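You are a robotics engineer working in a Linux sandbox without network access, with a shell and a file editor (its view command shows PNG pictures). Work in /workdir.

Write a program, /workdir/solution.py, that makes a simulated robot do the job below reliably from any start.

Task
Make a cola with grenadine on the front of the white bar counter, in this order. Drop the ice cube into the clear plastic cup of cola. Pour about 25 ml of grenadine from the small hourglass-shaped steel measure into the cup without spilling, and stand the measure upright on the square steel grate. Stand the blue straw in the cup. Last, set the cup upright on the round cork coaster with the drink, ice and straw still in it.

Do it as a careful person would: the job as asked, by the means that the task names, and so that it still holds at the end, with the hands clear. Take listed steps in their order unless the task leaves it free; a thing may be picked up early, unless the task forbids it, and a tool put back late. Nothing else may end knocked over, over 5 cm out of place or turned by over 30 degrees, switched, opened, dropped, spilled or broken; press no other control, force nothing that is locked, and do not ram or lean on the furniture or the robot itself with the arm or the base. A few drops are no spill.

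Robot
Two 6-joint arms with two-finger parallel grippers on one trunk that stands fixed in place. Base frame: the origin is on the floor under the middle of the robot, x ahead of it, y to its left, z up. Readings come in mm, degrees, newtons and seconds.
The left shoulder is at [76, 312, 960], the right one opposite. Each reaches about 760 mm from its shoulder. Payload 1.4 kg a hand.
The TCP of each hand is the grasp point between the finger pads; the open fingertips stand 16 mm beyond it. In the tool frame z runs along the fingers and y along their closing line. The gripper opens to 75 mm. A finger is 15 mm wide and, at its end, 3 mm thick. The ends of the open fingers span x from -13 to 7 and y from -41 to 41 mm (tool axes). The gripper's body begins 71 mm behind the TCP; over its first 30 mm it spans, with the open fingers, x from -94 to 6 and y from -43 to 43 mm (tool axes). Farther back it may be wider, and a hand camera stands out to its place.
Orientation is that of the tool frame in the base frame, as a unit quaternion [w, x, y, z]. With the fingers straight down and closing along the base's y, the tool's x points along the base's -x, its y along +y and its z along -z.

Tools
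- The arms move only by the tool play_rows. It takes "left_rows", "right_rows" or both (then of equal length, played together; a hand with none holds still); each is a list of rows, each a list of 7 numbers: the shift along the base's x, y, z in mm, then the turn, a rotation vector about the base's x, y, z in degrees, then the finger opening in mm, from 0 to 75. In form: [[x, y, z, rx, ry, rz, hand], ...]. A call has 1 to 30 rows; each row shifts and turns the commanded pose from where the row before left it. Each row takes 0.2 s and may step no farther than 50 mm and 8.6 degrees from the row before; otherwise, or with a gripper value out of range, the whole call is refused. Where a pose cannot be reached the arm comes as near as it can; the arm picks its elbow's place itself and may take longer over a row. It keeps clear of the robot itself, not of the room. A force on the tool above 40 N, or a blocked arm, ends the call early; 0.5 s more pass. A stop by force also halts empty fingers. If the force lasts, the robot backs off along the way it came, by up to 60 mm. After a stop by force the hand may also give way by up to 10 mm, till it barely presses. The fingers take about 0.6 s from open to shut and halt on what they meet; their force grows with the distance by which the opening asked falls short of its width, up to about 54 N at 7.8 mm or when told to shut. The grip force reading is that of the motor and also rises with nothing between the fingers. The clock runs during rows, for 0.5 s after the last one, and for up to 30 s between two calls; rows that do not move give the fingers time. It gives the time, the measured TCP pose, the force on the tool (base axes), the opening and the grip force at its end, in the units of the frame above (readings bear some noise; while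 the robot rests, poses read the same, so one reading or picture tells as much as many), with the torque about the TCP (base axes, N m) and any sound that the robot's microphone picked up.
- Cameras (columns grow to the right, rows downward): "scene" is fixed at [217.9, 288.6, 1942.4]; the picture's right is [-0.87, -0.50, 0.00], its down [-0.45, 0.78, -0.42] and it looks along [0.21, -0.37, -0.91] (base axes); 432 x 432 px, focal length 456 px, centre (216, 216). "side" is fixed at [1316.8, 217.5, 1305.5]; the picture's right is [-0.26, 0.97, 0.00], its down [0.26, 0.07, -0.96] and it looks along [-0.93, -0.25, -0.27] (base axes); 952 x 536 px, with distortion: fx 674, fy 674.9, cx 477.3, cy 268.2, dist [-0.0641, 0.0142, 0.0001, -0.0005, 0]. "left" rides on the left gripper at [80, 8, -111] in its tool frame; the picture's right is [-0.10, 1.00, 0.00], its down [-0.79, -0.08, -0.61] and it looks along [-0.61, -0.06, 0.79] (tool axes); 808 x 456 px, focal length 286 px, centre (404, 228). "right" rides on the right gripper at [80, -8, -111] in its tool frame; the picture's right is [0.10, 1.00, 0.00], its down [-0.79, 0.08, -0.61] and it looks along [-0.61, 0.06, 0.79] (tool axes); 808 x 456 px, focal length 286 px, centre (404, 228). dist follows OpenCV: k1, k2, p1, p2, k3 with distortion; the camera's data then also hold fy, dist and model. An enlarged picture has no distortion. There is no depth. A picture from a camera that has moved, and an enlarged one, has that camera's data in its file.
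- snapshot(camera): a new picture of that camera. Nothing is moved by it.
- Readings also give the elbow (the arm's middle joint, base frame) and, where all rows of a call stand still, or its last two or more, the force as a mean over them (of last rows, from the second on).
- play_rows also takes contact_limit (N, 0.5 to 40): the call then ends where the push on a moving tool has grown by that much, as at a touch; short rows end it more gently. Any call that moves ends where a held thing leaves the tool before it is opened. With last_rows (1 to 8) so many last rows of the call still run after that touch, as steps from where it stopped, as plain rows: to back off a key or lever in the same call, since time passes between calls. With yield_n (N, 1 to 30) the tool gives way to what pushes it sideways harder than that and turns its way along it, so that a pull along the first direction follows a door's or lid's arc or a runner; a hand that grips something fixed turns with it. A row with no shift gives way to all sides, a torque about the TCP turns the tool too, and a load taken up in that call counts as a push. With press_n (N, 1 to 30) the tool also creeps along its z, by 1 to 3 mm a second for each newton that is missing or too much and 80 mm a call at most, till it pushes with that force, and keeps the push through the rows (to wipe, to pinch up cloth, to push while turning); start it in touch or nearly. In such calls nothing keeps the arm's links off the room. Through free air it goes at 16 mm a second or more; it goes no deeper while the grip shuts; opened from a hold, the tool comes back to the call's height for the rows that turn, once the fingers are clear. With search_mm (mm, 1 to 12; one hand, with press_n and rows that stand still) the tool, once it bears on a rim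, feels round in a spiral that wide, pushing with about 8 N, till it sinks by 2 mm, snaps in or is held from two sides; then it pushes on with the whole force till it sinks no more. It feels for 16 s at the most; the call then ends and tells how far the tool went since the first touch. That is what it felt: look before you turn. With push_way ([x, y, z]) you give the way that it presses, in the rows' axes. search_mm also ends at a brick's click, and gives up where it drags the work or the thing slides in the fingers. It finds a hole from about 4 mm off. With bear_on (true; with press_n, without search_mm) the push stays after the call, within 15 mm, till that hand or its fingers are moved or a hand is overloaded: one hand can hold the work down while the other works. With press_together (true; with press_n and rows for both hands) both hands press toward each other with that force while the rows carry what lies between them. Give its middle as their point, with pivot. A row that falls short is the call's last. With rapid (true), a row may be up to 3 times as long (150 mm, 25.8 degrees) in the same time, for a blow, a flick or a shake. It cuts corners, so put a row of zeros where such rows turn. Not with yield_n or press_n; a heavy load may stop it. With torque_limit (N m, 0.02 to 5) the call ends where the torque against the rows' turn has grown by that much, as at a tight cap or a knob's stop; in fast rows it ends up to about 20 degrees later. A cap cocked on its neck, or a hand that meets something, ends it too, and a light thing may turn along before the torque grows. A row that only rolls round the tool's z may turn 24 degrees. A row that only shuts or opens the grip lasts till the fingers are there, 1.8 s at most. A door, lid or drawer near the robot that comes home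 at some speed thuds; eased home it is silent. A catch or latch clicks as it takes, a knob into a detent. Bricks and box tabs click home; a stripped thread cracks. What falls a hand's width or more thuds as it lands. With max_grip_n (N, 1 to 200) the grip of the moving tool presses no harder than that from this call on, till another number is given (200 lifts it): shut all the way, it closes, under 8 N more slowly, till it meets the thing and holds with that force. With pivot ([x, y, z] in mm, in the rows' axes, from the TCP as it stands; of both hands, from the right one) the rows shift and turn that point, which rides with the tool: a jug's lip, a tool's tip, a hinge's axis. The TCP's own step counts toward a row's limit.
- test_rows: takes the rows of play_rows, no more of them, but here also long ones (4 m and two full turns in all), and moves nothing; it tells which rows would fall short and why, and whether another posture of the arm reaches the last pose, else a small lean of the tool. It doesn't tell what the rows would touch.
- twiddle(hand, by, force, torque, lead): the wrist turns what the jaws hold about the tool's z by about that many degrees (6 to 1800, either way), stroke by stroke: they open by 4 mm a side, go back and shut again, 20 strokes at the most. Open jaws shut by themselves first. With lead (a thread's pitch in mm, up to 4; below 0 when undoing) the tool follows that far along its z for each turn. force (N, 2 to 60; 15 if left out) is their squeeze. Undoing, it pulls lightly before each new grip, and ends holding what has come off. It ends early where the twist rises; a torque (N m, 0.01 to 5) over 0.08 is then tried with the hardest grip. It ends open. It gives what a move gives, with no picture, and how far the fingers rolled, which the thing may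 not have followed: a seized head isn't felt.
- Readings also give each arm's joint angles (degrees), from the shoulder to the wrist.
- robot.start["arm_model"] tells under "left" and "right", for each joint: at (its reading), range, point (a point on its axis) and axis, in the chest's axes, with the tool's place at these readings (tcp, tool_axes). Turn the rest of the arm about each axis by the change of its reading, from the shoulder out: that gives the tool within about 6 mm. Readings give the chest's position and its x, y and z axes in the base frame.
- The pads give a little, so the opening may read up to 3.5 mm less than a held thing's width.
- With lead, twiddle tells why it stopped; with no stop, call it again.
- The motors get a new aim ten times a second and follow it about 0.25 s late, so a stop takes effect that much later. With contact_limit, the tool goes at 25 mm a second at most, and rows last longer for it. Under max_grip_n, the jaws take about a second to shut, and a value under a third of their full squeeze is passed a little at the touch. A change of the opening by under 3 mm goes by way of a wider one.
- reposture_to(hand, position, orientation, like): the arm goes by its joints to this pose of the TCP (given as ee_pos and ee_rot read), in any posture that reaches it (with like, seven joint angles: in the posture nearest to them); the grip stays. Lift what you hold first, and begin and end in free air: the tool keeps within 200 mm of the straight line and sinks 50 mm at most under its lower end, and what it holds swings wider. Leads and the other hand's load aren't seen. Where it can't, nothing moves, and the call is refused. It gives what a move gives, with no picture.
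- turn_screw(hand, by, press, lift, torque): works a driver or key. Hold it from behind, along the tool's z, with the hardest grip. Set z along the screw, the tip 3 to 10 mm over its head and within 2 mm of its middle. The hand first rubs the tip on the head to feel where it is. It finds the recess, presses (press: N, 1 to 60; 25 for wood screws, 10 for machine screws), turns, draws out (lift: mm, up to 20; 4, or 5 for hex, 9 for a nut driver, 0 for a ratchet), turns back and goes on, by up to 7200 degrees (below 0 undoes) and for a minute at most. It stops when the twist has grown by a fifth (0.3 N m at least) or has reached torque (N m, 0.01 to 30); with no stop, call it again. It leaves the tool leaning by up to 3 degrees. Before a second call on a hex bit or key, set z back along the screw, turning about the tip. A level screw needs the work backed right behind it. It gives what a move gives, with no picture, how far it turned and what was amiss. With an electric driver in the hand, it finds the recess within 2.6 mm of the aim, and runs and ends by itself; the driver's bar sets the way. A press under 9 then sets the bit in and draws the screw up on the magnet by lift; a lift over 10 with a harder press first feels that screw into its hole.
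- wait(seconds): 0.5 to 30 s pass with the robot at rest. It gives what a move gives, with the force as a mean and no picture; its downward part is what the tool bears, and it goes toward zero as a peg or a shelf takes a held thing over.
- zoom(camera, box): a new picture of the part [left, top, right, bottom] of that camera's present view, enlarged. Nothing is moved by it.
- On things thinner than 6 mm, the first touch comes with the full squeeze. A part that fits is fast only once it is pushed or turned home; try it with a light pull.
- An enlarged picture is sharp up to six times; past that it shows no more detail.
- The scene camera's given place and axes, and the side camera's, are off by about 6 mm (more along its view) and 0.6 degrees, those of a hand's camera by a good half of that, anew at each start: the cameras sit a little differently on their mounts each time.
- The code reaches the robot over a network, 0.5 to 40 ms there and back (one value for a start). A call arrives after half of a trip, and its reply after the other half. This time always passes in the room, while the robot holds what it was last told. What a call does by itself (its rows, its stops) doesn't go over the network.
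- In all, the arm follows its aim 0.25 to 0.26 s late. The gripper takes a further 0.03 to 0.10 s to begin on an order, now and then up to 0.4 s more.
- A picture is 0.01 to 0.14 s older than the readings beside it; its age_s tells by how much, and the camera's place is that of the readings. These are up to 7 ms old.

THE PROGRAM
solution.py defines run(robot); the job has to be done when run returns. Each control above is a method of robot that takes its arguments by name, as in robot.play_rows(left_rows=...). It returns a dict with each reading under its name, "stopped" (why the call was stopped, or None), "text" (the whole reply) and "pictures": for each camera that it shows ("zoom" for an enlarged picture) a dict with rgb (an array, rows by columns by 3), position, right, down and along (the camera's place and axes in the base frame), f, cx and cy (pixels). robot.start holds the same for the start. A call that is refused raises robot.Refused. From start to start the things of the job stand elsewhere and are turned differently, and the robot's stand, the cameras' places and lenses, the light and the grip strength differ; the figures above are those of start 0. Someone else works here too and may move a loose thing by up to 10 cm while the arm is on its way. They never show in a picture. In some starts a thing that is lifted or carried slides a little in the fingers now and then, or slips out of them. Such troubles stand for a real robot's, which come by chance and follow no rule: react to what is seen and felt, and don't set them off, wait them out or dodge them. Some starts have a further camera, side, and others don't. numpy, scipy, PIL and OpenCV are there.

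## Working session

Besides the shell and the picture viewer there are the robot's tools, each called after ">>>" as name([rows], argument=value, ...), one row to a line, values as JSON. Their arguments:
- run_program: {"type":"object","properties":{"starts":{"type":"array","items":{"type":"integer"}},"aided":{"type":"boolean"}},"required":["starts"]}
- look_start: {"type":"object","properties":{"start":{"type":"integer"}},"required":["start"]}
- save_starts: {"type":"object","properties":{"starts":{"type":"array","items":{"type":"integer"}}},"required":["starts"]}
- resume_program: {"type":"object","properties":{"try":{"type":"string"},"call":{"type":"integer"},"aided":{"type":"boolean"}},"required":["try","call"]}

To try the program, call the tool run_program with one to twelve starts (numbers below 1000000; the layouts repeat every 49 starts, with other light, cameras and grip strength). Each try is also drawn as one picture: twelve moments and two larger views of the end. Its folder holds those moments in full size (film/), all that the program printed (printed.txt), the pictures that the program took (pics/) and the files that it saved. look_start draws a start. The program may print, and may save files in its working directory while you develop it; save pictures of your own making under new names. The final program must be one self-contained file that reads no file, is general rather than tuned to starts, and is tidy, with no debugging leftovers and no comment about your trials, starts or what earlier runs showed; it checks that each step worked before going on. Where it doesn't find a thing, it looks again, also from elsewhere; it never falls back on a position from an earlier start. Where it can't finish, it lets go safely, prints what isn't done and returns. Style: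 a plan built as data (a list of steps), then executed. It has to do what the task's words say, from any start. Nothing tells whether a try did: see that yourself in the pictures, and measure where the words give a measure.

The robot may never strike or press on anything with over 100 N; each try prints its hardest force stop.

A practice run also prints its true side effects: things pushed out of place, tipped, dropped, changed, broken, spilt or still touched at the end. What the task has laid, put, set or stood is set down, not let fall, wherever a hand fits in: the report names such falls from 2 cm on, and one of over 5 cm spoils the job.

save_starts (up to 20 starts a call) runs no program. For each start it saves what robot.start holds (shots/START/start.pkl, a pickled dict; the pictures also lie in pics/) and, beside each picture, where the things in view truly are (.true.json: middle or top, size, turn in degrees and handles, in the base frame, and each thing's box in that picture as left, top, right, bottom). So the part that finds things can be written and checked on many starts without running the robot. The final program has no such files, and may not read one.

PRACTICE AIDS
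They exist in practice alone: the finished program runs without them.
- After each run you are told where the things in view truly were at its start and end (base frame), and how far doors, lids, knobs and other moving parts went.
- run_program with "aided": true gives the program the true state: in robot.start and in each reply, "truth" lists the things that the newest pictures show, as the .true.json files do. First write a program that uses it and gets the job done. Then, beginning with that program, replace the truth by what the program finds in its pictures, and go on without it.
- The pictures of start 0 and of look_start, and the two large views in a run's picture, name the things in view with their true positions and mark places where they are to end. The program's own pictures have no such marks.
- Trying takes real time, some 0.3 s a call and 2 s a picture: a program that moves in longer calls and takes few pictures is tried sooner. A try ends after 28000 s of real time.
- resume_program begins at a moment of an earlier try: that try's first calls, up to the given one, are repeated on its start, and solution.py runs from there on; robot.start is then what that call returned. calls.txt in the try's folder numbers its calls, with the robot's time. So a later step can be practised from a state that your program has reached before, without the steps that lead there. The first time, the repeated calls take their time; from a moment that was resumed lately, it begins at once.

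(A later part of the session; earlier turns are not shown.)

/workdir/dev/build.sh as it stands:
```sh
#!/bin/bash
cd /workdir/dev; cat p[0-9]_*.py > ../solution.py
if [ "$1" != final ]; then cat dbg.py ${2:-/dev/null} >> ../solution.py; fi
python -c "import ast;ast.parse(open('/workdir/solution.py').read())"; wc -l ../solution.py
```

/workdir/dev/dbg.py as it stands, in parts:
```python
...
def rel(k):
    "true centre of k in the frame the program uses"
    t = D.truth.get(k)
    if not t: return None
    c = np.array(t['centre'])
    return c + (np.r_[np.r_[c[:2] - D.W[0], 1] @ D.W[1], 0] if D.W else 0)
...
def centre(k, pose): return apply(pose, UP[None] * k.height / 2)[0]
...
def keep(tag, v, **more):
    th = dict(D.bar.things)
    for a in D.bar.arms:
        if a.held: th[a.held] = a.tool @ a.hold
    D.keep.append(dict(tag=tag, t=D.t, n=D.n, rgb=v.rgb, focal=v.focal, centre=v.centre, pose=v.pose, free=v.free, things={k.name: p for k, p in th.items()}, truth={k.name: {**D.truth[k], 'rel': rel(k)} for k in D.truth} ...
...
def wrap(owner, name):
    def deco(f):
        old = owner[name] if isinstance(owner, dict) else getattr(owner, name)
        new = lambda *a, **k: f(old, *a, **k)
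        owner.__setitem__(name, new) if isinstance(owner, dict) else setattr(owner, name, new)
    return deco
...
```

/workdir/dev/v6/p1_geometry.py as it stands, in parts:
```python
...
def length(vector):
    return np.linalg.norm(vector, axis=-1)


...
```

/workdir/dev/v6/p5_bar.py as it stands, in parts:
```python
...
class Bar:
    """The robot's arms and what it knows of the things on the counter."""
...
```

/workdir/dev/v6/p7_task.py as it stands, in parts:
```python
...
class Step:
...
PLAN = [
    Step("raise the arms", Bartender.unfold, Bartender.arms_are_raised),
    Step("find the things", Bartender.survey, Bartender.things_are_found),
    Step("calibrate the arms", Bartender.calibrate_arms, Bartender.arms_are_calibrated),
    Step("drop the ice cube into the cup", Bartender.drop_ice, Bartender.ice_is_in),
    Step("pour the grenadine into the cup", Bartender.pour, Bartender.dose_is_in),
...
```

View /workdir/a.png

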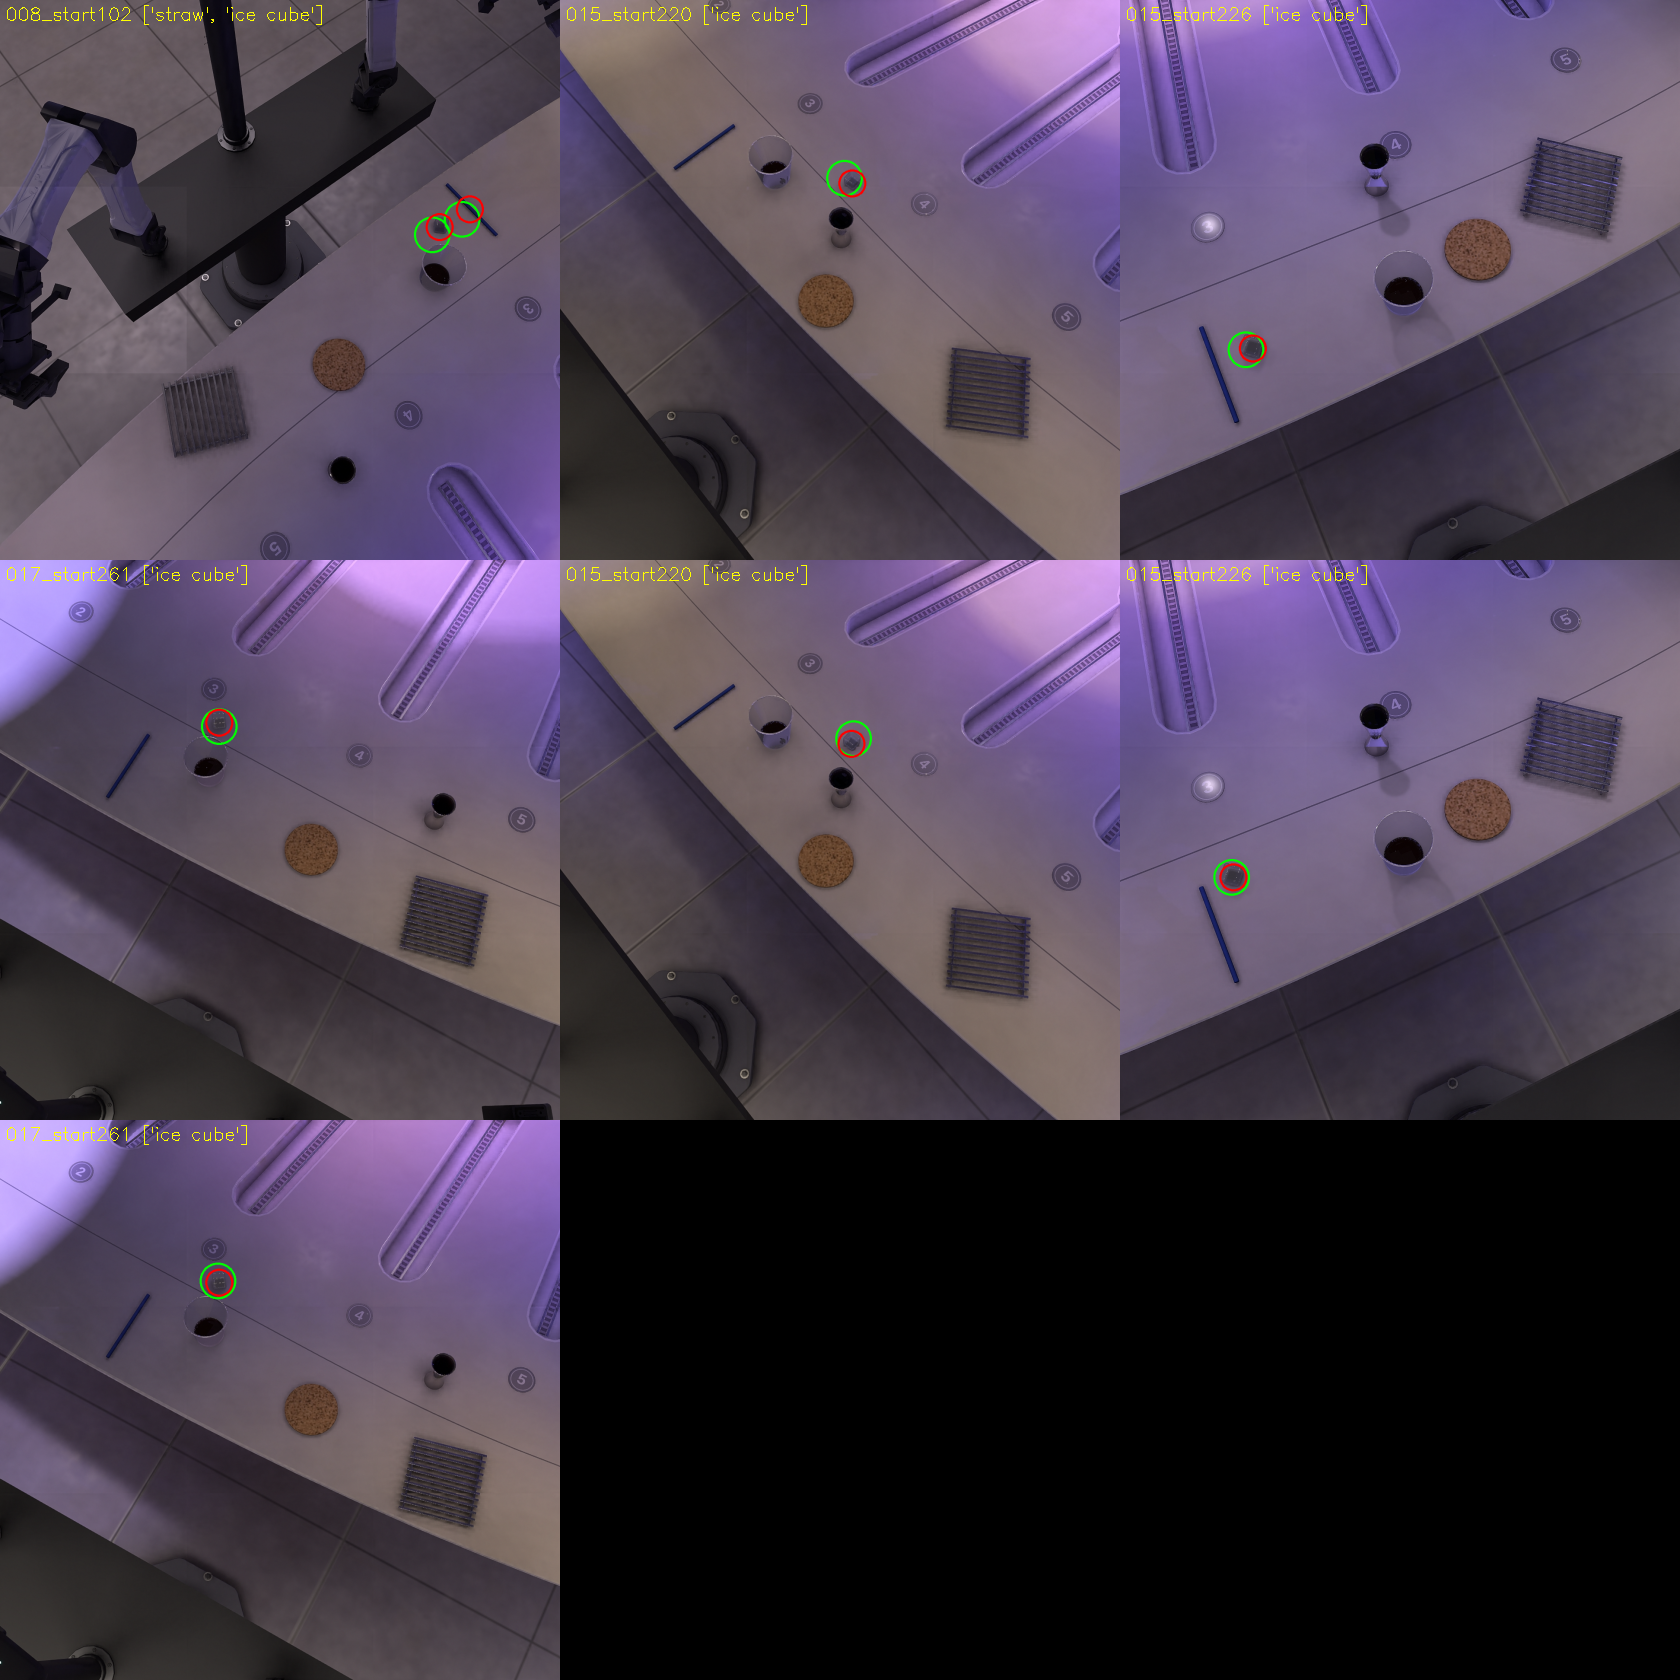

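```bash
cd /workdir/dev; cat > x7.py <<'E'
del PLAN[2:]
@wrap(Bar, 'mosaic')
def _(old, s):
    v = old(s); keep('mosaic', v); return v
@wrap(Bar, 'survey')
def _(old, s):
    old(s); e = {k.name: (centre(k, p) - rel(k))[:2] for k, p in s.things.items()}; m = np.median(list(e.values()), 0)
    print('SURVEY worst', max((round(float(length(x - m))), n) for n, x in e.items()))
PLAN[1] = Step(PLAN[1].words, Bar.survey, PLAN[1].done)
E
./build.sh dev x7.py
```

```text
1833 ../solution.py
```

>>> run_program(starts=[600,601,602,603,604,605,606,607,608,557], aided=true)

```text
start 600: the program ran to its end; ended at 12 s after 13 calls; force stops 0; side effects: none; picture: runs/029_start600/film.png
truly, at the start (base frame, mm): ice cube middle [424.0, 152.0, 912.0], turned -92.0 degrees; clear plastic cup middle [472.0, 60.0, 941.0], turned -5.0 degrees; spirit measure middle [564.0, -135.0, 944.0], turned -142.0 degrees; drip tray grate middle [567.0, -415.0, 907.0], turned 116.0 degrees; paper straw middle [430.0, 270.0, 904.0], turned -90.0 degrees; cup lane top [472.0, 60.0, 904.0], turned -5.0 degrees; coaster middle [444.0, -172.0, 903.0], turned -23.0 degrees
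truly, at the end (base frame, mm): ice cube middle [424.0, 152.0, 912.0], turned -92.0 degrees; clear plastic cup middle [472.0, 60.0, 941.0], turned -5.0 degrees; spirit measure middle [564.0, -135.0, 944.0], turned -142.0 degrees; drip tray grate middle [567.0, -415.0, 907.0], turned 116.0 degrees; paper straw middle [430.0, 270.0, 904.0], turned -90.0 degrees; cup lane top [472.0, 60.0, 904.0], turned -5.0 degrees; coaster middle [444.0, -172.0, 903.0], turned -23.0 degrees
SURVEY worst (5, 'grate')
The drink stands on the coaster.
[12] calls 13 real 25 cpu 3 MB 270

start 601: the program ran to its end; ended at 16 s after 16 calls; force stops 0; side effects: none; picture: runs/029_start601/film.png
truly, at the start (base frame, mm): ice cube middle [659.0, 107.0, 913.0], turned -80.0 degrees; clear plastic cup middle [557.0, -67.0, 941.0], turned -21.0 degrees; spirit measure middle [652.0, -285.0, 944.0], turned -153.0 degrees; drip tray grate middle [508.0, -414.0, 907.0], turned 28.0 degrees; paper straw middle [430.0, 170.0, 904.0], turned -90.0 degrees; cup lane top [557.0, -67.0, 904.0], turned -21.0 degrees; coaster middle [416.0, -171.0, 903.0], turned -135.0 degrees
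truly, at the end (base frame, mm): ice cube middle [659.0, 107.0, 913.0], turned -80.0 degrees; clear plastic cup middle [557.0, -67.0, 941.0], turned -21.0 degrees; spirit measure middle [652.0, -285.0, 944.0], turned -153.0 degrees; drip tray grate middle [508.0, -414.0, 907.0], turned 28.0 degrees; paper straw middle [430.0, 170.0, 904.0], turned -90.0 degrees; cup lane top [557.0, -67.0, 904.0], turned -21.0 degrees; coaster middle [416.0, -171.0, 903.0], turned -135.0 degrees
SURVEY worst (9, 'grate')
The drink stands on the coaster.
[13] calls 16 real 30 cpu 4 MB 271

start 602: the program ran to its end; ended at 14 s after 15 calls; force stops 0; side effects: none; picture: runs/029_start602/film.png
truly, at the start (base frame, mm): ice cube middle [594.0, 192.0, 912.0], turned -80.0 degrees; clear plastic cup middle [578.0, 69.0, 941.0], turned 55.0 degrees; spirit measure middle [581.0, -78.0, 944.0], turned 138.0 degrees; drip tray grate middle [639.0, -343.0, 907.0], turned 63.0 degrees; paper straw middle [430.0, 270.0, 904.0], turned -90.0 degrees; cup lane top [578.0, 69.0, 904.0], turned 55.0 degrees; coaster middle [448.0, -77.0, 903.0], turned -44.0 degrees
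truly, at the end (base frame, mm): ice cube middle [594.0, 192.0, 912.0], turned -80.0 degrees; clear plastic cup middle [578.0, 69.0, 941.0], turned 55.0 degrees; spirit measure middle [581.0, -78.0, 944.0], turned 138.0 degrees; drip tray grate middle [639.0, -343.0, 907.0], turned 63.0 degrees; paper straw middle [430.0, 270.0, 904.0], turned -90.0 degrees; cup lane top [578.0, 69.0, 904.0], turned 55.0 degrees; coaster middle [448.0, -77.0, 903.0], turned -44.0 degrees
SURVEY worst (6, 'grate')
The drink stands on the coaster.
[12] calls 15 real 31 cpu 4 MB 271

start 603: the program ran to its end; ended at 15 s after 16 calls; force stops 0; side effects: none; picture: runs/029_start603/film.png
truly, at the start (base frame, mm): ice cube middle [605.0, 79.0, 912.0], turned 152.0 degrees; clear plastic cup middle [488.0, -14.0, 941.0], turned -94.0 degrees; spirit measure middle [577.0, -29.0, 944.0], turned 118.0 degrees; drip tray grate middle [527.0, -422.0, 907.0], turned 121.0 degrees; paper straw middle [430.0, 270.0, 904.0], turned -90.0 degrees; cup lane top [488.0, -14.0, 904.0], turned -94.0 degrees; coaster middle [583.0, -142.0, 903.0], turned -63.0 degrees
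truly, at the end (base frame, mm): ice cube middle [605.0, 79.0, 912.0], turned 152.0 degrees; clear plastic cup middle [488.0, -14.0, 941.0], turned -94.0 degrees; spirit measure middle [577.0, -29.0, 944.0], turned 118.0 degrees; drip tray grate middle [527.0, -422.0, 907.0], turned 121.0 degrees; paper straw middle [430.0, 270.0, 904.0], turned -90.0 degrees; cup lane top [488.0, -14.0, 904.0], turned -94.0 degrees; coaster middle [583.0, -142.0, 903.0], turned -63.0 degrees
SURVEY worst (6, 'grate')
The drink stands on the coaster.
[12] calls 16 real 27 cpu 4 MB 271

start 604: the program ran to its end; ended at 15 s after 15 calls; force stops 0; side effects: none; picture: runs/029_start604/film.png
truly, at the start (base frame, mm): ice cube middle [695.0, 161.0, 912.0], turned 125.0 degrees; clear plastic cup middle [592.0, 124.0, 941.0], turned -76.0 degrees; spirit measure middle [714.0, -299.0, 944.0], turned -88.0 degrees; drip tray grate middle [544.0, -396.0, 907.0], turned -167.0 degrees; paper straw middle [530.0, 270.0, 904.0], turned -90.0 degrees; cup lane top [592.0, 124.0, 904.0], turned -76.0 degrees; coaster middle [550.0, -121.0, 903.0], turned 153.0 degrees
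truly, at the end (base frame, mm): ice cube middle [695.0, 161.0, 912.0], turned 125.0 degrees; clear plastic cup middle [592.0, 124.0, 941.0], turned -76.0 degrees; spirit measure middle [714.0, -299.0, 944.0], turned -88.0 degrees; drip tray grate middle [544.0, -396.0, 907.0], turned -167.0 degrees; paper straw middle [530.0, 270.0, 904.0], turned -90.0 degrees; cup lane top [592.0, 124.0, 904.0], turned -76.0 degrees; coaster middle [550.0, -121.0, 903.0], turned 153.0 degrees
SURVEY worst (10, 'grate')
The drink stands on the coaster.
[12] calls 15 real 28 cpu 4 MB 271

start 605: the program ran to its end; ended at 14 s after 15 calls; force stops 0; side effects: none; picture: runs/029_start605/film.png
truly, at the start (base frame, mm): ice cube middle [399.0, 151.0, 912.0], turned 28.0 degrees; clear plastic cup middle [575.0, 52.0, 941.0], turned -97.0 degrees; spirit measure middle [657.0, -239.0, 944.0], turned -52.0 degrees; drip tray grate middle [530.0, -424.0, 907.0], turned 0.0 degrees; paper straw middle [430.0, 270.0, 904.0], turned -90.0 degrees; cup lane top [575.0, 52.0, 904.0], turned -97.0 degrees; coaster middle [486.0, -118.0, 903.0], turned 57.0 degrees
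truly, at the end (base frame, mm): ice cube middle [399.0, 151.0, 912.0], turned 28.0 degrees; clear plastic cup middle [575.0, 52.0, 941.0], turned -97.0 degrees; spirit measure middle [657.0, -239.0, 944.0], turned -52.0 degrees; drip tray grate middle [530.0, -424.0, 907.0], turned 0.0 degrees; paper straw middle [430.0, 270.0, 904.0], turned -90.0 degrees; cup lane top [575.0, 52.0, 904.0], turned -97.0 degrees; coaster middle [486.0, -118.0, 903.0], turned 57.0 degrees
SURVEY worst (10, 'grate')
The drink stands on the coaster.
[12] calls 15 real 28 cpu 3 MB 271

start 606: the program ran to its end; ended at 15 s after 17 calls; force stops 0; side effects: none; picture: runs/029_start606/film.png
truly, at the start (base frame, mm): ice cube middle [675.0, 363.0, 912.0], turned 67.0 degrees; clear plastic cup middle [473.0, 327.0, 941.0], turned -174.0 degrees; spirit measure middle [589.0, 50.0, 944.0], turned 36.0 degrees; drip tray grate middle [658.0, -121.0, 907.0], turned 128.0 degrees; paper straw middle [430.0, 470.0, 904.0], turned -90.0 degrees; cup lane top [473.0, 327.0, 904.0], turned -174.0 degrees; coaster middle [468.0, 81.0, 903.0], turned 1.0 degrees
truly, at the end (base frame, mm): ice cube middle [675.0, 363.0, 912.0], turned 67.0 degrees; clear plastic cup middle [473.0, 327.0, 941.0], turned -174.0 degrees; spirit measure middle [589.0, 50.0, 944.0], turned 36.0 degrees; drip tray grate middle [658.0, -121.0, 907.0], turned 128.0 degrees; paper straw middle [430.0, 470.0, 904.0], turned -90.0 degrees; cup lane top [473.0, 327.0, 904.0], turned -174.0 degrees; coaster middle [468.0, 81.0, 903.0], turned 1.0 degrees
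SURVEY worst (3, 'straw')
The drink stands on the coaster.
[12] calls 17 real 33 cpu 4 MB 272

start 607: the program ran to its end; ended at 13 s after 13 calls; force stops 0; side effects: none; picture: runs/029_start607/film.png
truly, at the start (base frame, mm): ice cube middle [629.0, -9.0, 912.0], turned -41.0 degrees; clear plastic cup middle [498.0, 13.0, 941.0], turned -58.0 degrees; spirit measure middle [692.0, -170.0, 944.0], turned 23.0 degrees; drip tray grate middle [638.0, -288.0, 907.0], turned 173.0 degrees; paper straw middle [530.0, 270.0, 904.0], turned -90.0 degrees; cup lane top [498.0, 13.0, 904.0], turned -58.0 degrees; coaster middle [564.0, -122.0, 903.0], turned 171.0 degrees
truly, at the end (base frame, mm): ice cube middle [629.0, -9.0, 912.0], turned -41.0 degrees; clear plastic cup middle [498.0, 13.0, 941.0], turned -58.0 degrees; spirit measure middle [692.0, -170.0, 944.0], turned 23.0 degrees; drip tray grate middle [638.0, -288.0, 907.0], turned 173.0 degrees; paper straw middle [530.0, 270.0, 904.0], turned -90.0 degrees; cup lane top [498.0, 13.0, 904.0], turned -58.0 degrees; coaster middle [564.0, -122.0, 903.0], turned 171.0 degrees
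SURVEY worst (5, 'straw')
The drink stands on the coaster.
[12] calls 13 real 24 cpu 3 MB 270

start 608: the program ran to its end; ended at 12 s after 13 calls; force stops 0; side effects: none; picture: runs/029_start608/film.png
truly, at the start (base frame, mm): ice cube middle [399.0, 262.0, 912.0], turned -87.0 degrees; clear plastic cup middle [502.0, 80.0, 941.0], turned 172.0 degrees; spirit measure middle [679.0, -121.0, 944.0], turned 8.0 degrees; drip tray grate middle [523.0, -252.0, 907.0], turned -8.0 degrees; paper straw middle [430.0, 370.0, 904.0], turned -90.0 degrees; cup lane top [502.0, 80.0, 904.0], turned 172.0 degrees; coaster middle [568.0, -49.0, 903.0], turned -86.0 degrees
truly, at the end (base frame, mm): ice cube middle [399.0, 262.0, 912.0], turned -87.0 degrees; clear plastic cup middle [502.0, 80.0, 941.0], turned 172.0 degrees; spirit measure middle [679.0, -121.0, 944.0], turned 8.0 degrees; drip tray grate middle [523.0, -252.0, 907.0], turned -8.0 degrees; paper straw middle [430.0, 370.0, 904.0], turned -90.0 degrees; cup lane top [502.0, 80.0, 904.0], turned 172.0 degrees; coaster middle [568.0, -49.0, 903.0], turned -86.0 degrees
SURVEY worst (2, 'straw')
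The drink stands on the coaster.
[12] calls 13 real 25 cpu 4 MB 270

start 557: the program ran to its end; ended at 14 s after 15 calls; force stops 0; side effects: none; picture: runs/029_start557/film.png
truly, at the start (base frame, mm): ice cube middle [675.0, 363.0, 912.0], turned 67.0 degrees; clear plastic cup middle [473.0, 327.0, 941.0], turned -174.0 degrees; spirit measure middle [589.0, 50.0, 944.0], turned 36.0 degrees; drip tray grate middle [658.0, -121.0, 907.0], turned 128.0 degrees; paper straw middle [430.0, 470.0, 904.0], turned -90.0 degrees; cup lane top [473.0, 327.0, 904.0], turned -174.0 degrees; coaster middle [468.0, 81.0, 903.0], turned 1.0 degrees
truly, at the end (base frame, mm): ice cube middle [675.0, 363.0, 912.0], turned 67.0 degrees; clear plastic cup middle [473.0, 327.0, 941.0], turned -174.0 degrees; spirit measure middle [589.0, 50.0, 944.0], turned 36.0 degrees; drip tray grate middle [658.0, -121.0, 907.0], turned 128.0 degrees; paper straw middle [430.0, 470.0, 904.0], turned -90.0 degrees; cup lane top [473.0, 327.0, 904.0], turned -174.0 degrees; coaster middle [468.0, 81.0, 903.0], turned 1.0 degrees
SURVEY worst (3, 'grate')
The drink stands on the coaster.
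[12] calls 15 real 27 cpu 4 MB 271
```

```bash
cd /workdir/dev; ls; cat build.sh; wc -l p*.py
```

```text
a.png
align.py
b.png
build.sh
dbg.py
drinks.pkl
e1.py
e2.py
e3.py
ed.py
fit.py
harness.py
held.pkl
icec.pkl
jig.pkl
kin.py
layouts.npy
level.py
levels.pkl
lib.py
m_scene.png
m_side.png
mont.py
mos.pkl
mos2.pkl
mos3.pkl
o1.txt
o2.txt
old_photometric.py
p1_geometry.py
p2_vision.py
p3_calib.py
p4_arm.py
p5_bar.py
p6_ways.py
p7_task.py
st.py
summ.py
t1.py
t10.py
t11.py
t12.py
t13.py
t14.py
t15.py
t16.py
t17.py
t18.py
t19.py
t2.py
t20.py
t21.py
t22.py
t23.py
t24.py
t25.py
t26.py
t27.py
t28.py
t29.py
t3.py
t30.py
t31.py
t32.py
t33.py
t34.py
t35.py
t36.py
t37.py
t38.py
t39.py
t4.py
t40.py
t41.py
t42.py
t43.py
t44.py
t45.py
t46.py
t47.py
t48.py
t49.py
t5.py
t50.py
t51.py
t52.py
t53.py
t54.py
t55.py
t56.py
t57.py
t58.py
t59.py
t6.py
t60.py
t61.py
t62.py
t7.py
t8.py
t9.py
tile.py
tips.pkl
v1
v2
v3
v4
v5
v6
variant.txt
vis.py
x1.py
x16.py
x2.py
x3.py
x4.py
x5.py
x6.py
x7.py
#!/bin/bash
cd /workdir/dev; cat p[0-9]_*.py > ../solution.py
if [ "$1" != final ]; then cat dbg.py ${2:-/dev/null} >> ../solution.py; fi
python -c "import ast;ast.parse(open('/workdir/solution.py').read())"; wc -l ../solution.py
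  182 p1_geometry.py
  338 p2_vision.py
  151 p3_calib.py
  252 p4_arm.py
  193 p5_bar.py
  233 p6_ways.py
  320 p7_task.py
 1669 total
```

```bash
cd /workdir/dev; cat p7_task.py
```

```text
# ---------------------------------------------------------------- handling

class Bartender(Planner):
    """Picks things up and puts them where they belong."""

    def __init__(self, robot):
        super().__init__(robot)
        self.levels = {}        # of the drink, before a thing went into it
        self.poured_at = 0      # the tilt of the last pour

    def holder(self, shape):
        return next((arm for arm in self.arms if arm.held is shape), None)

    def search(self, shape):
        """Find a thing that has got lost."""
        self.loose.append(shape)
        try:
            self.survey()
        except Setback:
            self.loose.remove(shape)
            raise

    def needed(self, way, purpose):
        if way is None:
            raise Setback(f"no hand can {purpose} from here")
        return way

    def look(self, arm):
        """A picture from a hand, which also corrects its calibration and its hold."""
        view = arm.look()
        self.sight(arm, view)
        if arm.grasp and arm.grasp.slack:
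            self.refit_hold(arm, view)
        return view

    def refit_hold(self, arm, view):
        """See how far the held thing has slid down and turned in the fingers."""
        pinch, rivals = shift(place(np.linalg.inv(arm.first_hold)) + 10 * UP), []
        for slide in (0, 10, 20):
            start = arm.tool @ arm.first_hold @ shift(-slide * UP)
            pose, score = fit([view], arm.held, start, arm.grasp.slack, pivot=start @ pinch, caution=0.015)
            rivals.append((score - 0.005 * slide - 0.01 * length(difference(pose, start)[3:]), score, pose))
        _, score, pose = max(rivals, key=lambda rival: rival[0])
        if score > self.LEAST_HAND_SCORE[arm.held]:
            arm.hold = np.linalg.inv(arm.tool) @ pose

    def sight_up(self, arm, shape):
        """Make sure of a thing's place as a hand comes up to it. The hand may have to make way for that."""
        view = self.look(arm)
        if not any([self.refit(shape), self.refit(shape, view)]):
            self.step_aside(arm, shape)
            self.watch(shape)

    def pick(self, grasp, arm, tool):
        shape, purpose = grasp.shape, f"pick up the {grasp.shape.name}"
        arm.opening = grasp.opening
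        for stop in (0, 2):
            arm.travel(self.needed(self.way_to_pick(arm, grasp, tool), purpose).joints[stop], self.things)
            self.sight_up(arm, shape)
        way = self.needed(self.way_to_pick(arm, grasp, tool), purpose)
        if length(way.joints[2] - arm.joints) > 4:
            arm.travel(way.joints[2], self.things)
        if shape is STRAW:
            arm.follow(way.joints[3:-1], GENTLE)
            arm.lower(way.joints[-1], press=7.5)
        else:
            arm.follow(way.joints[3:], GENTLE)
            arm.settle(way.joints[-1])
        if shape is ICE:
            self.tried.append(place(self.things[ICE]))
        arm.grip(0, grasp.force)
        if not grasp.holds(arm.width):
            arm.grip(grasp.opening)
            raise Setback(f"the fingers missed the {shape.name}")
        missed = np.linalg.inv(arm.tool) @ arm.chain.tool(way.joints[-1])
        missed[Y, 3] = 0
        arm.grasp = grasp
        arm.hold = arm.first_hold = missed @ np.linalg.inv(tool)
        self.lift_out(shape)
        arm.follow(raised(arm.joints, np.array([15, 30])), GENTLE)
        if grasp.slack:
            self.look(arm)

    def lift_out(self, shape):
        del self.things[shape]
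        if shape in self.loose:
            self.loose.remove(shape)
        if shape is CUP:
            self.things.pop(STRAW, None)

    def release(self, arm, opening):
        self.things[arm.held] = arm.tool @ arm.hold
        arm.grasp, arm.droop = None, np.zeros(6)
        arm.grip(opening)
        arm.withdraw(self.things)

    def set_down(self, arm, way):
        grasp = arm.grasp
        arm.travel(way.joints[0], self.things)
        arm.lower(way.joints[-1])
        foot = place(arm.tool @ arm.hold)
        self.release(arm, grasp.opening)
        self.things[grasp.shape] = shift((*foot[:2], place(arm.chain.tool(way.joints[-1]) @ arm.hold)[Z]))
        self.park()

    def put_on_counter(self, arm):
        shape = arm.held
        self.set_down(arm, self.needed(self.way_to_counter(arm, arm.hold, arm.grasp), f"put the {shape.name} down"))
        self.loose.append(shape)

    def fetch(self, grasp, way, later=None):
        """Get a thing into a hand that can go a way with it, changing hands by way of the counter if need be."""
        def to_counter(arm, hold):
            return self.way_to_counter(arm, hold, grasp)

        for _ in range(3):
            if not self.holder(grasp.shape):
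                if grasp.shape not in self.things:
                    self.search(grasp.shape)
                for shape in self.loose:
                    self.watch(shape)
                choice = self.choose(grasp, way, later) or self.choose(grasp, to_counter)
                self.pick(grasp, *self.needed(choice, f"pick up the {grasp.shape.name}"))
            arm = self.holder(grasp.shape)
            if way(arm, arm.hold):
                return arm
            self.put_on_counter(arm)
        raise Setback(f"no hand gets the {grasp.shape.name} to its place")

    def bring(self, grasp, target, way, later=None):
        """Fetch a thing and hold it where a way begins, with the target freshly seen. Gives the arm and the way."""
        arm, purpose = self.fetch(grasp, way, later), f"reach the {target.name}"
        arm.travel(way(arm, arm.hold).joints[0], self.things)
        self.sight_up(arm, target)
        final = self.needed(way(arm, arm.hold), purpose)
        if length(final.joints[0] - arm.joints) > 1:
            arm.travel(final.joints[0], self.things)
        return arm, final

    def drink(self):
        """Look into the cup."""
        self.park()
        view = self.close_up(apply(self.things[CUP], cone((CUP_LIP, 0), (75, 135))))
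        self.watch(CUP, view)
        return Drink(view, self.things[CUP])

    def draw_ice(self, arm, opening):
        """Slide the cube nearer."""
        arm.opening = opening
        arm.travel(self.way_to_draw_ice(arm, opening).joints[0], self.things)
        self.sight_up(arm, ICE)
        way = self.needed(self.way_to_draw_ice(arm, opening), "reach the ice cube")
        arm.travel(way.joints[0], self.things)
        arm.settle(way.joints[0])
        start = place(arm.tool)
        self.tried.append(place(self.things[ICE]))
        arm.follow(raised(way.joints[1:], -DRAW_PRESS), GENTLE)
        self.things[ICE] = shift((place(arm.tool) - start) * (1, 1, 0)) @ self.things[ICE]
        arm.droop = np.zeros(6)
        arm.follow(raised(arm.joints, np.array([15, 30])), GENTLE)
        self.survey()

    def drop_ice(self):
        if ICE not in self.levels:
            self.levels[ICE] = self.drink().level()
        for _ in range(4):
            choice = ICE in self.things and self.choose_draw()
            if not choice:
                break
            self.draw_ice(*choice)
        arm, way = self.bring(ICE_GRASP, CUP, self.way_to_drop_ice)
        arm.settle(way.joints[0])
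        arm.follow(way.joints[1:], GENTLE)
        arm.grasp = None
        arm.grip(38)
        arm.follow(way.joints[::-1], STEADY)

    def ice_is_in(self):
        if ICE in self.things or self.holder(ICE):
            return False
        drink = self.drink()
        self.levels[MEASURE] = drink.level()
        return drink.ice()[1] > 60 or self.levels[MEASURE] > self.levels[ICE] + 2.5

    def pour(self):
        arm, way = self.bring(MEASURE_GRASP, CUP, self.way_to_pour, self.way_to_grate)
        arm.settle(way.joints[0])
        arm.follow(way.joints[1:], (7, 2.4))
        self.robot.wait(seconds=3)
        self.poured_at = self.tilt
        arm.follow(way.joints[::-1], STEADY)
        self.robot.wait(seconds=1)

    def dose_is_in(self):
        """Measure the dose by the drink's level. If it is short, the next pour goes steeper."""
        if not self.poured_at:
            return False
        dose = (self.drink().level() - self.levels[MEASURE]) * Drink.ML_PER_MM
        print(f"The drink has risen by about {dose:.0f} ml.")
        self.tilt = min(self.poured_at + (DOSE - dose) / ML_PER_DEGREE, POUR[-1, 0])
        return dose > DOSE - 5 or self.poured_at == POUR[-1, 0] and dose > DOSE / 2

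    def stand_measure(self):
        self.set_down(*self.bring(MEASURE_GRASP, GRATE, self.way_to_grate))

    def stands_on(self, shape, base, reach):
        """Whether a thing is seen upright within so many mm of the middle of a base."""
        if shape not in self.things or shape in self.loose:
            return False
        if not self.refit(shape, farthest=40):
            del self.things[shape]
            return False
        if base in self.loose:
            self.loose.remove(base)
        offset = place(np.linalg.inv(self.things[base]) @ self.things[shape])[:2]
        return (np.abs(offset).max() if base.symmetry else length(offset)) < reach

    def measure_is_on_grate(self):
        return self.stands_on(MEASURE, GRATE, 52)

    def insert_straw(self):
        if not self.holder(STRAW):
            self.ice_spot = self.drink().ice()[0]
        arm, way = self.bring(STRAW_GRASP, CUP, self.way_to_insert)
        arm.settle(way.joints[0])
        arm.follow(way.joints[1:-1], GENTLE)
        arm.lower(way.joints[-1])
        self.release(arm, 24)

    def find_straw(self):
        """Note how the straw leans in the cup."""
        pose = self.drink().straw()
        self.things.pop(STRAW, None)
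        if pose is not None:
            self.things[STRAW] = pose

    def straw_is_in(self):
        if STRAW in self.loose or self.holder(STRAW):
            return False
        self.find_straw()
        return STRAW in self.things

    def serve(self):
        if not self.holder(CUP):
            if CUP not in self.things:
                self.search(CUP)
            self.find_straw()
        self.set_down(*self.bring(CUP_GRASP, COASTER, self.way_to_coaster))

    def cup_is_on_coaster(self):
        return self.stands_on(CUP, COASTER, 18)

    def recover(self):
        """After a setback: get the hands clear and look at everything anew."""
        for arm in self.arms:
            if arm.grasp and not arm.grasp.holds(arm.width):
                arm.grasp = None
            if not arm.grasp and np.abs(arm.joints[1:] - PARK[1:]).max() > 8:
                arm.withdraw(self.things)
        self.survey()

    def let_go(self):
        for arm in self.arms:
            with suppress(Setback):
                if arm.grasp:
                    self.put_on_counter(arm)
        with suppress(Setback):
            self.park()


# -------------------------------------------------------------------- plan

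@dataclass(frozen=True)
class Step:
    words: str
    action: Callable
    done: Callable


PLAN = [
    Step("raise the arms", Bartender.unfold, Bartender.arms_are_raised),
    Step("find the things", Bartender.survey, Bartender.things_are_found),
    Step("calibrate the arms", Bartender.calibrate_arms, Bartender.arms_are_calibrated),
    Step("drop the ice cube into the cup", Bartender.drop_ice, Bartender.ice_is_in),
    Step("pour the grenadine into the cup", Bartender.pour, Bartender.dose_is_in),
    Step("stand the measure on the grate", Bartender.stand_measure, Bartender.measure_is_on_grate),
    Step("stand the straw in the cup", Bartender.insert_straw, Bartender.straw_is_in),
    Step("set the cup on the coaster", Bartender.serve, Bartender.cup_is_on_coaster),
    Step("have the straw in the served cup", Bartender.insert_straw, Bartender.straw_is_in),
]
ATTEMPTS = 4


def carry_out(bar, step):
    """Tells whether the step has worked."""
    for attempt in range(ATTEMPTS):
        try:
            if attempt:
                bar.recover()
            if step.done(bar):
                return True
            step.action(bar)
            if step.done(bar):
                return True
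            raise Setback("it hasn't worked")
        except (Setback, bar.robot.Refused) as setback:
            print(f"Trying to {step.words}: {setback}.")
    return False


def run(robot):
    bar = Bartender(robot)
    for index, step in enumerate(PLAN):
        if not carry_out(bar, step):
            bar.let_go()
            print("Not done: " + "; ".join(rest.words for rest in PLAN[index:]) + ".")
            return
    print("The drink stands on the coaster.")
```

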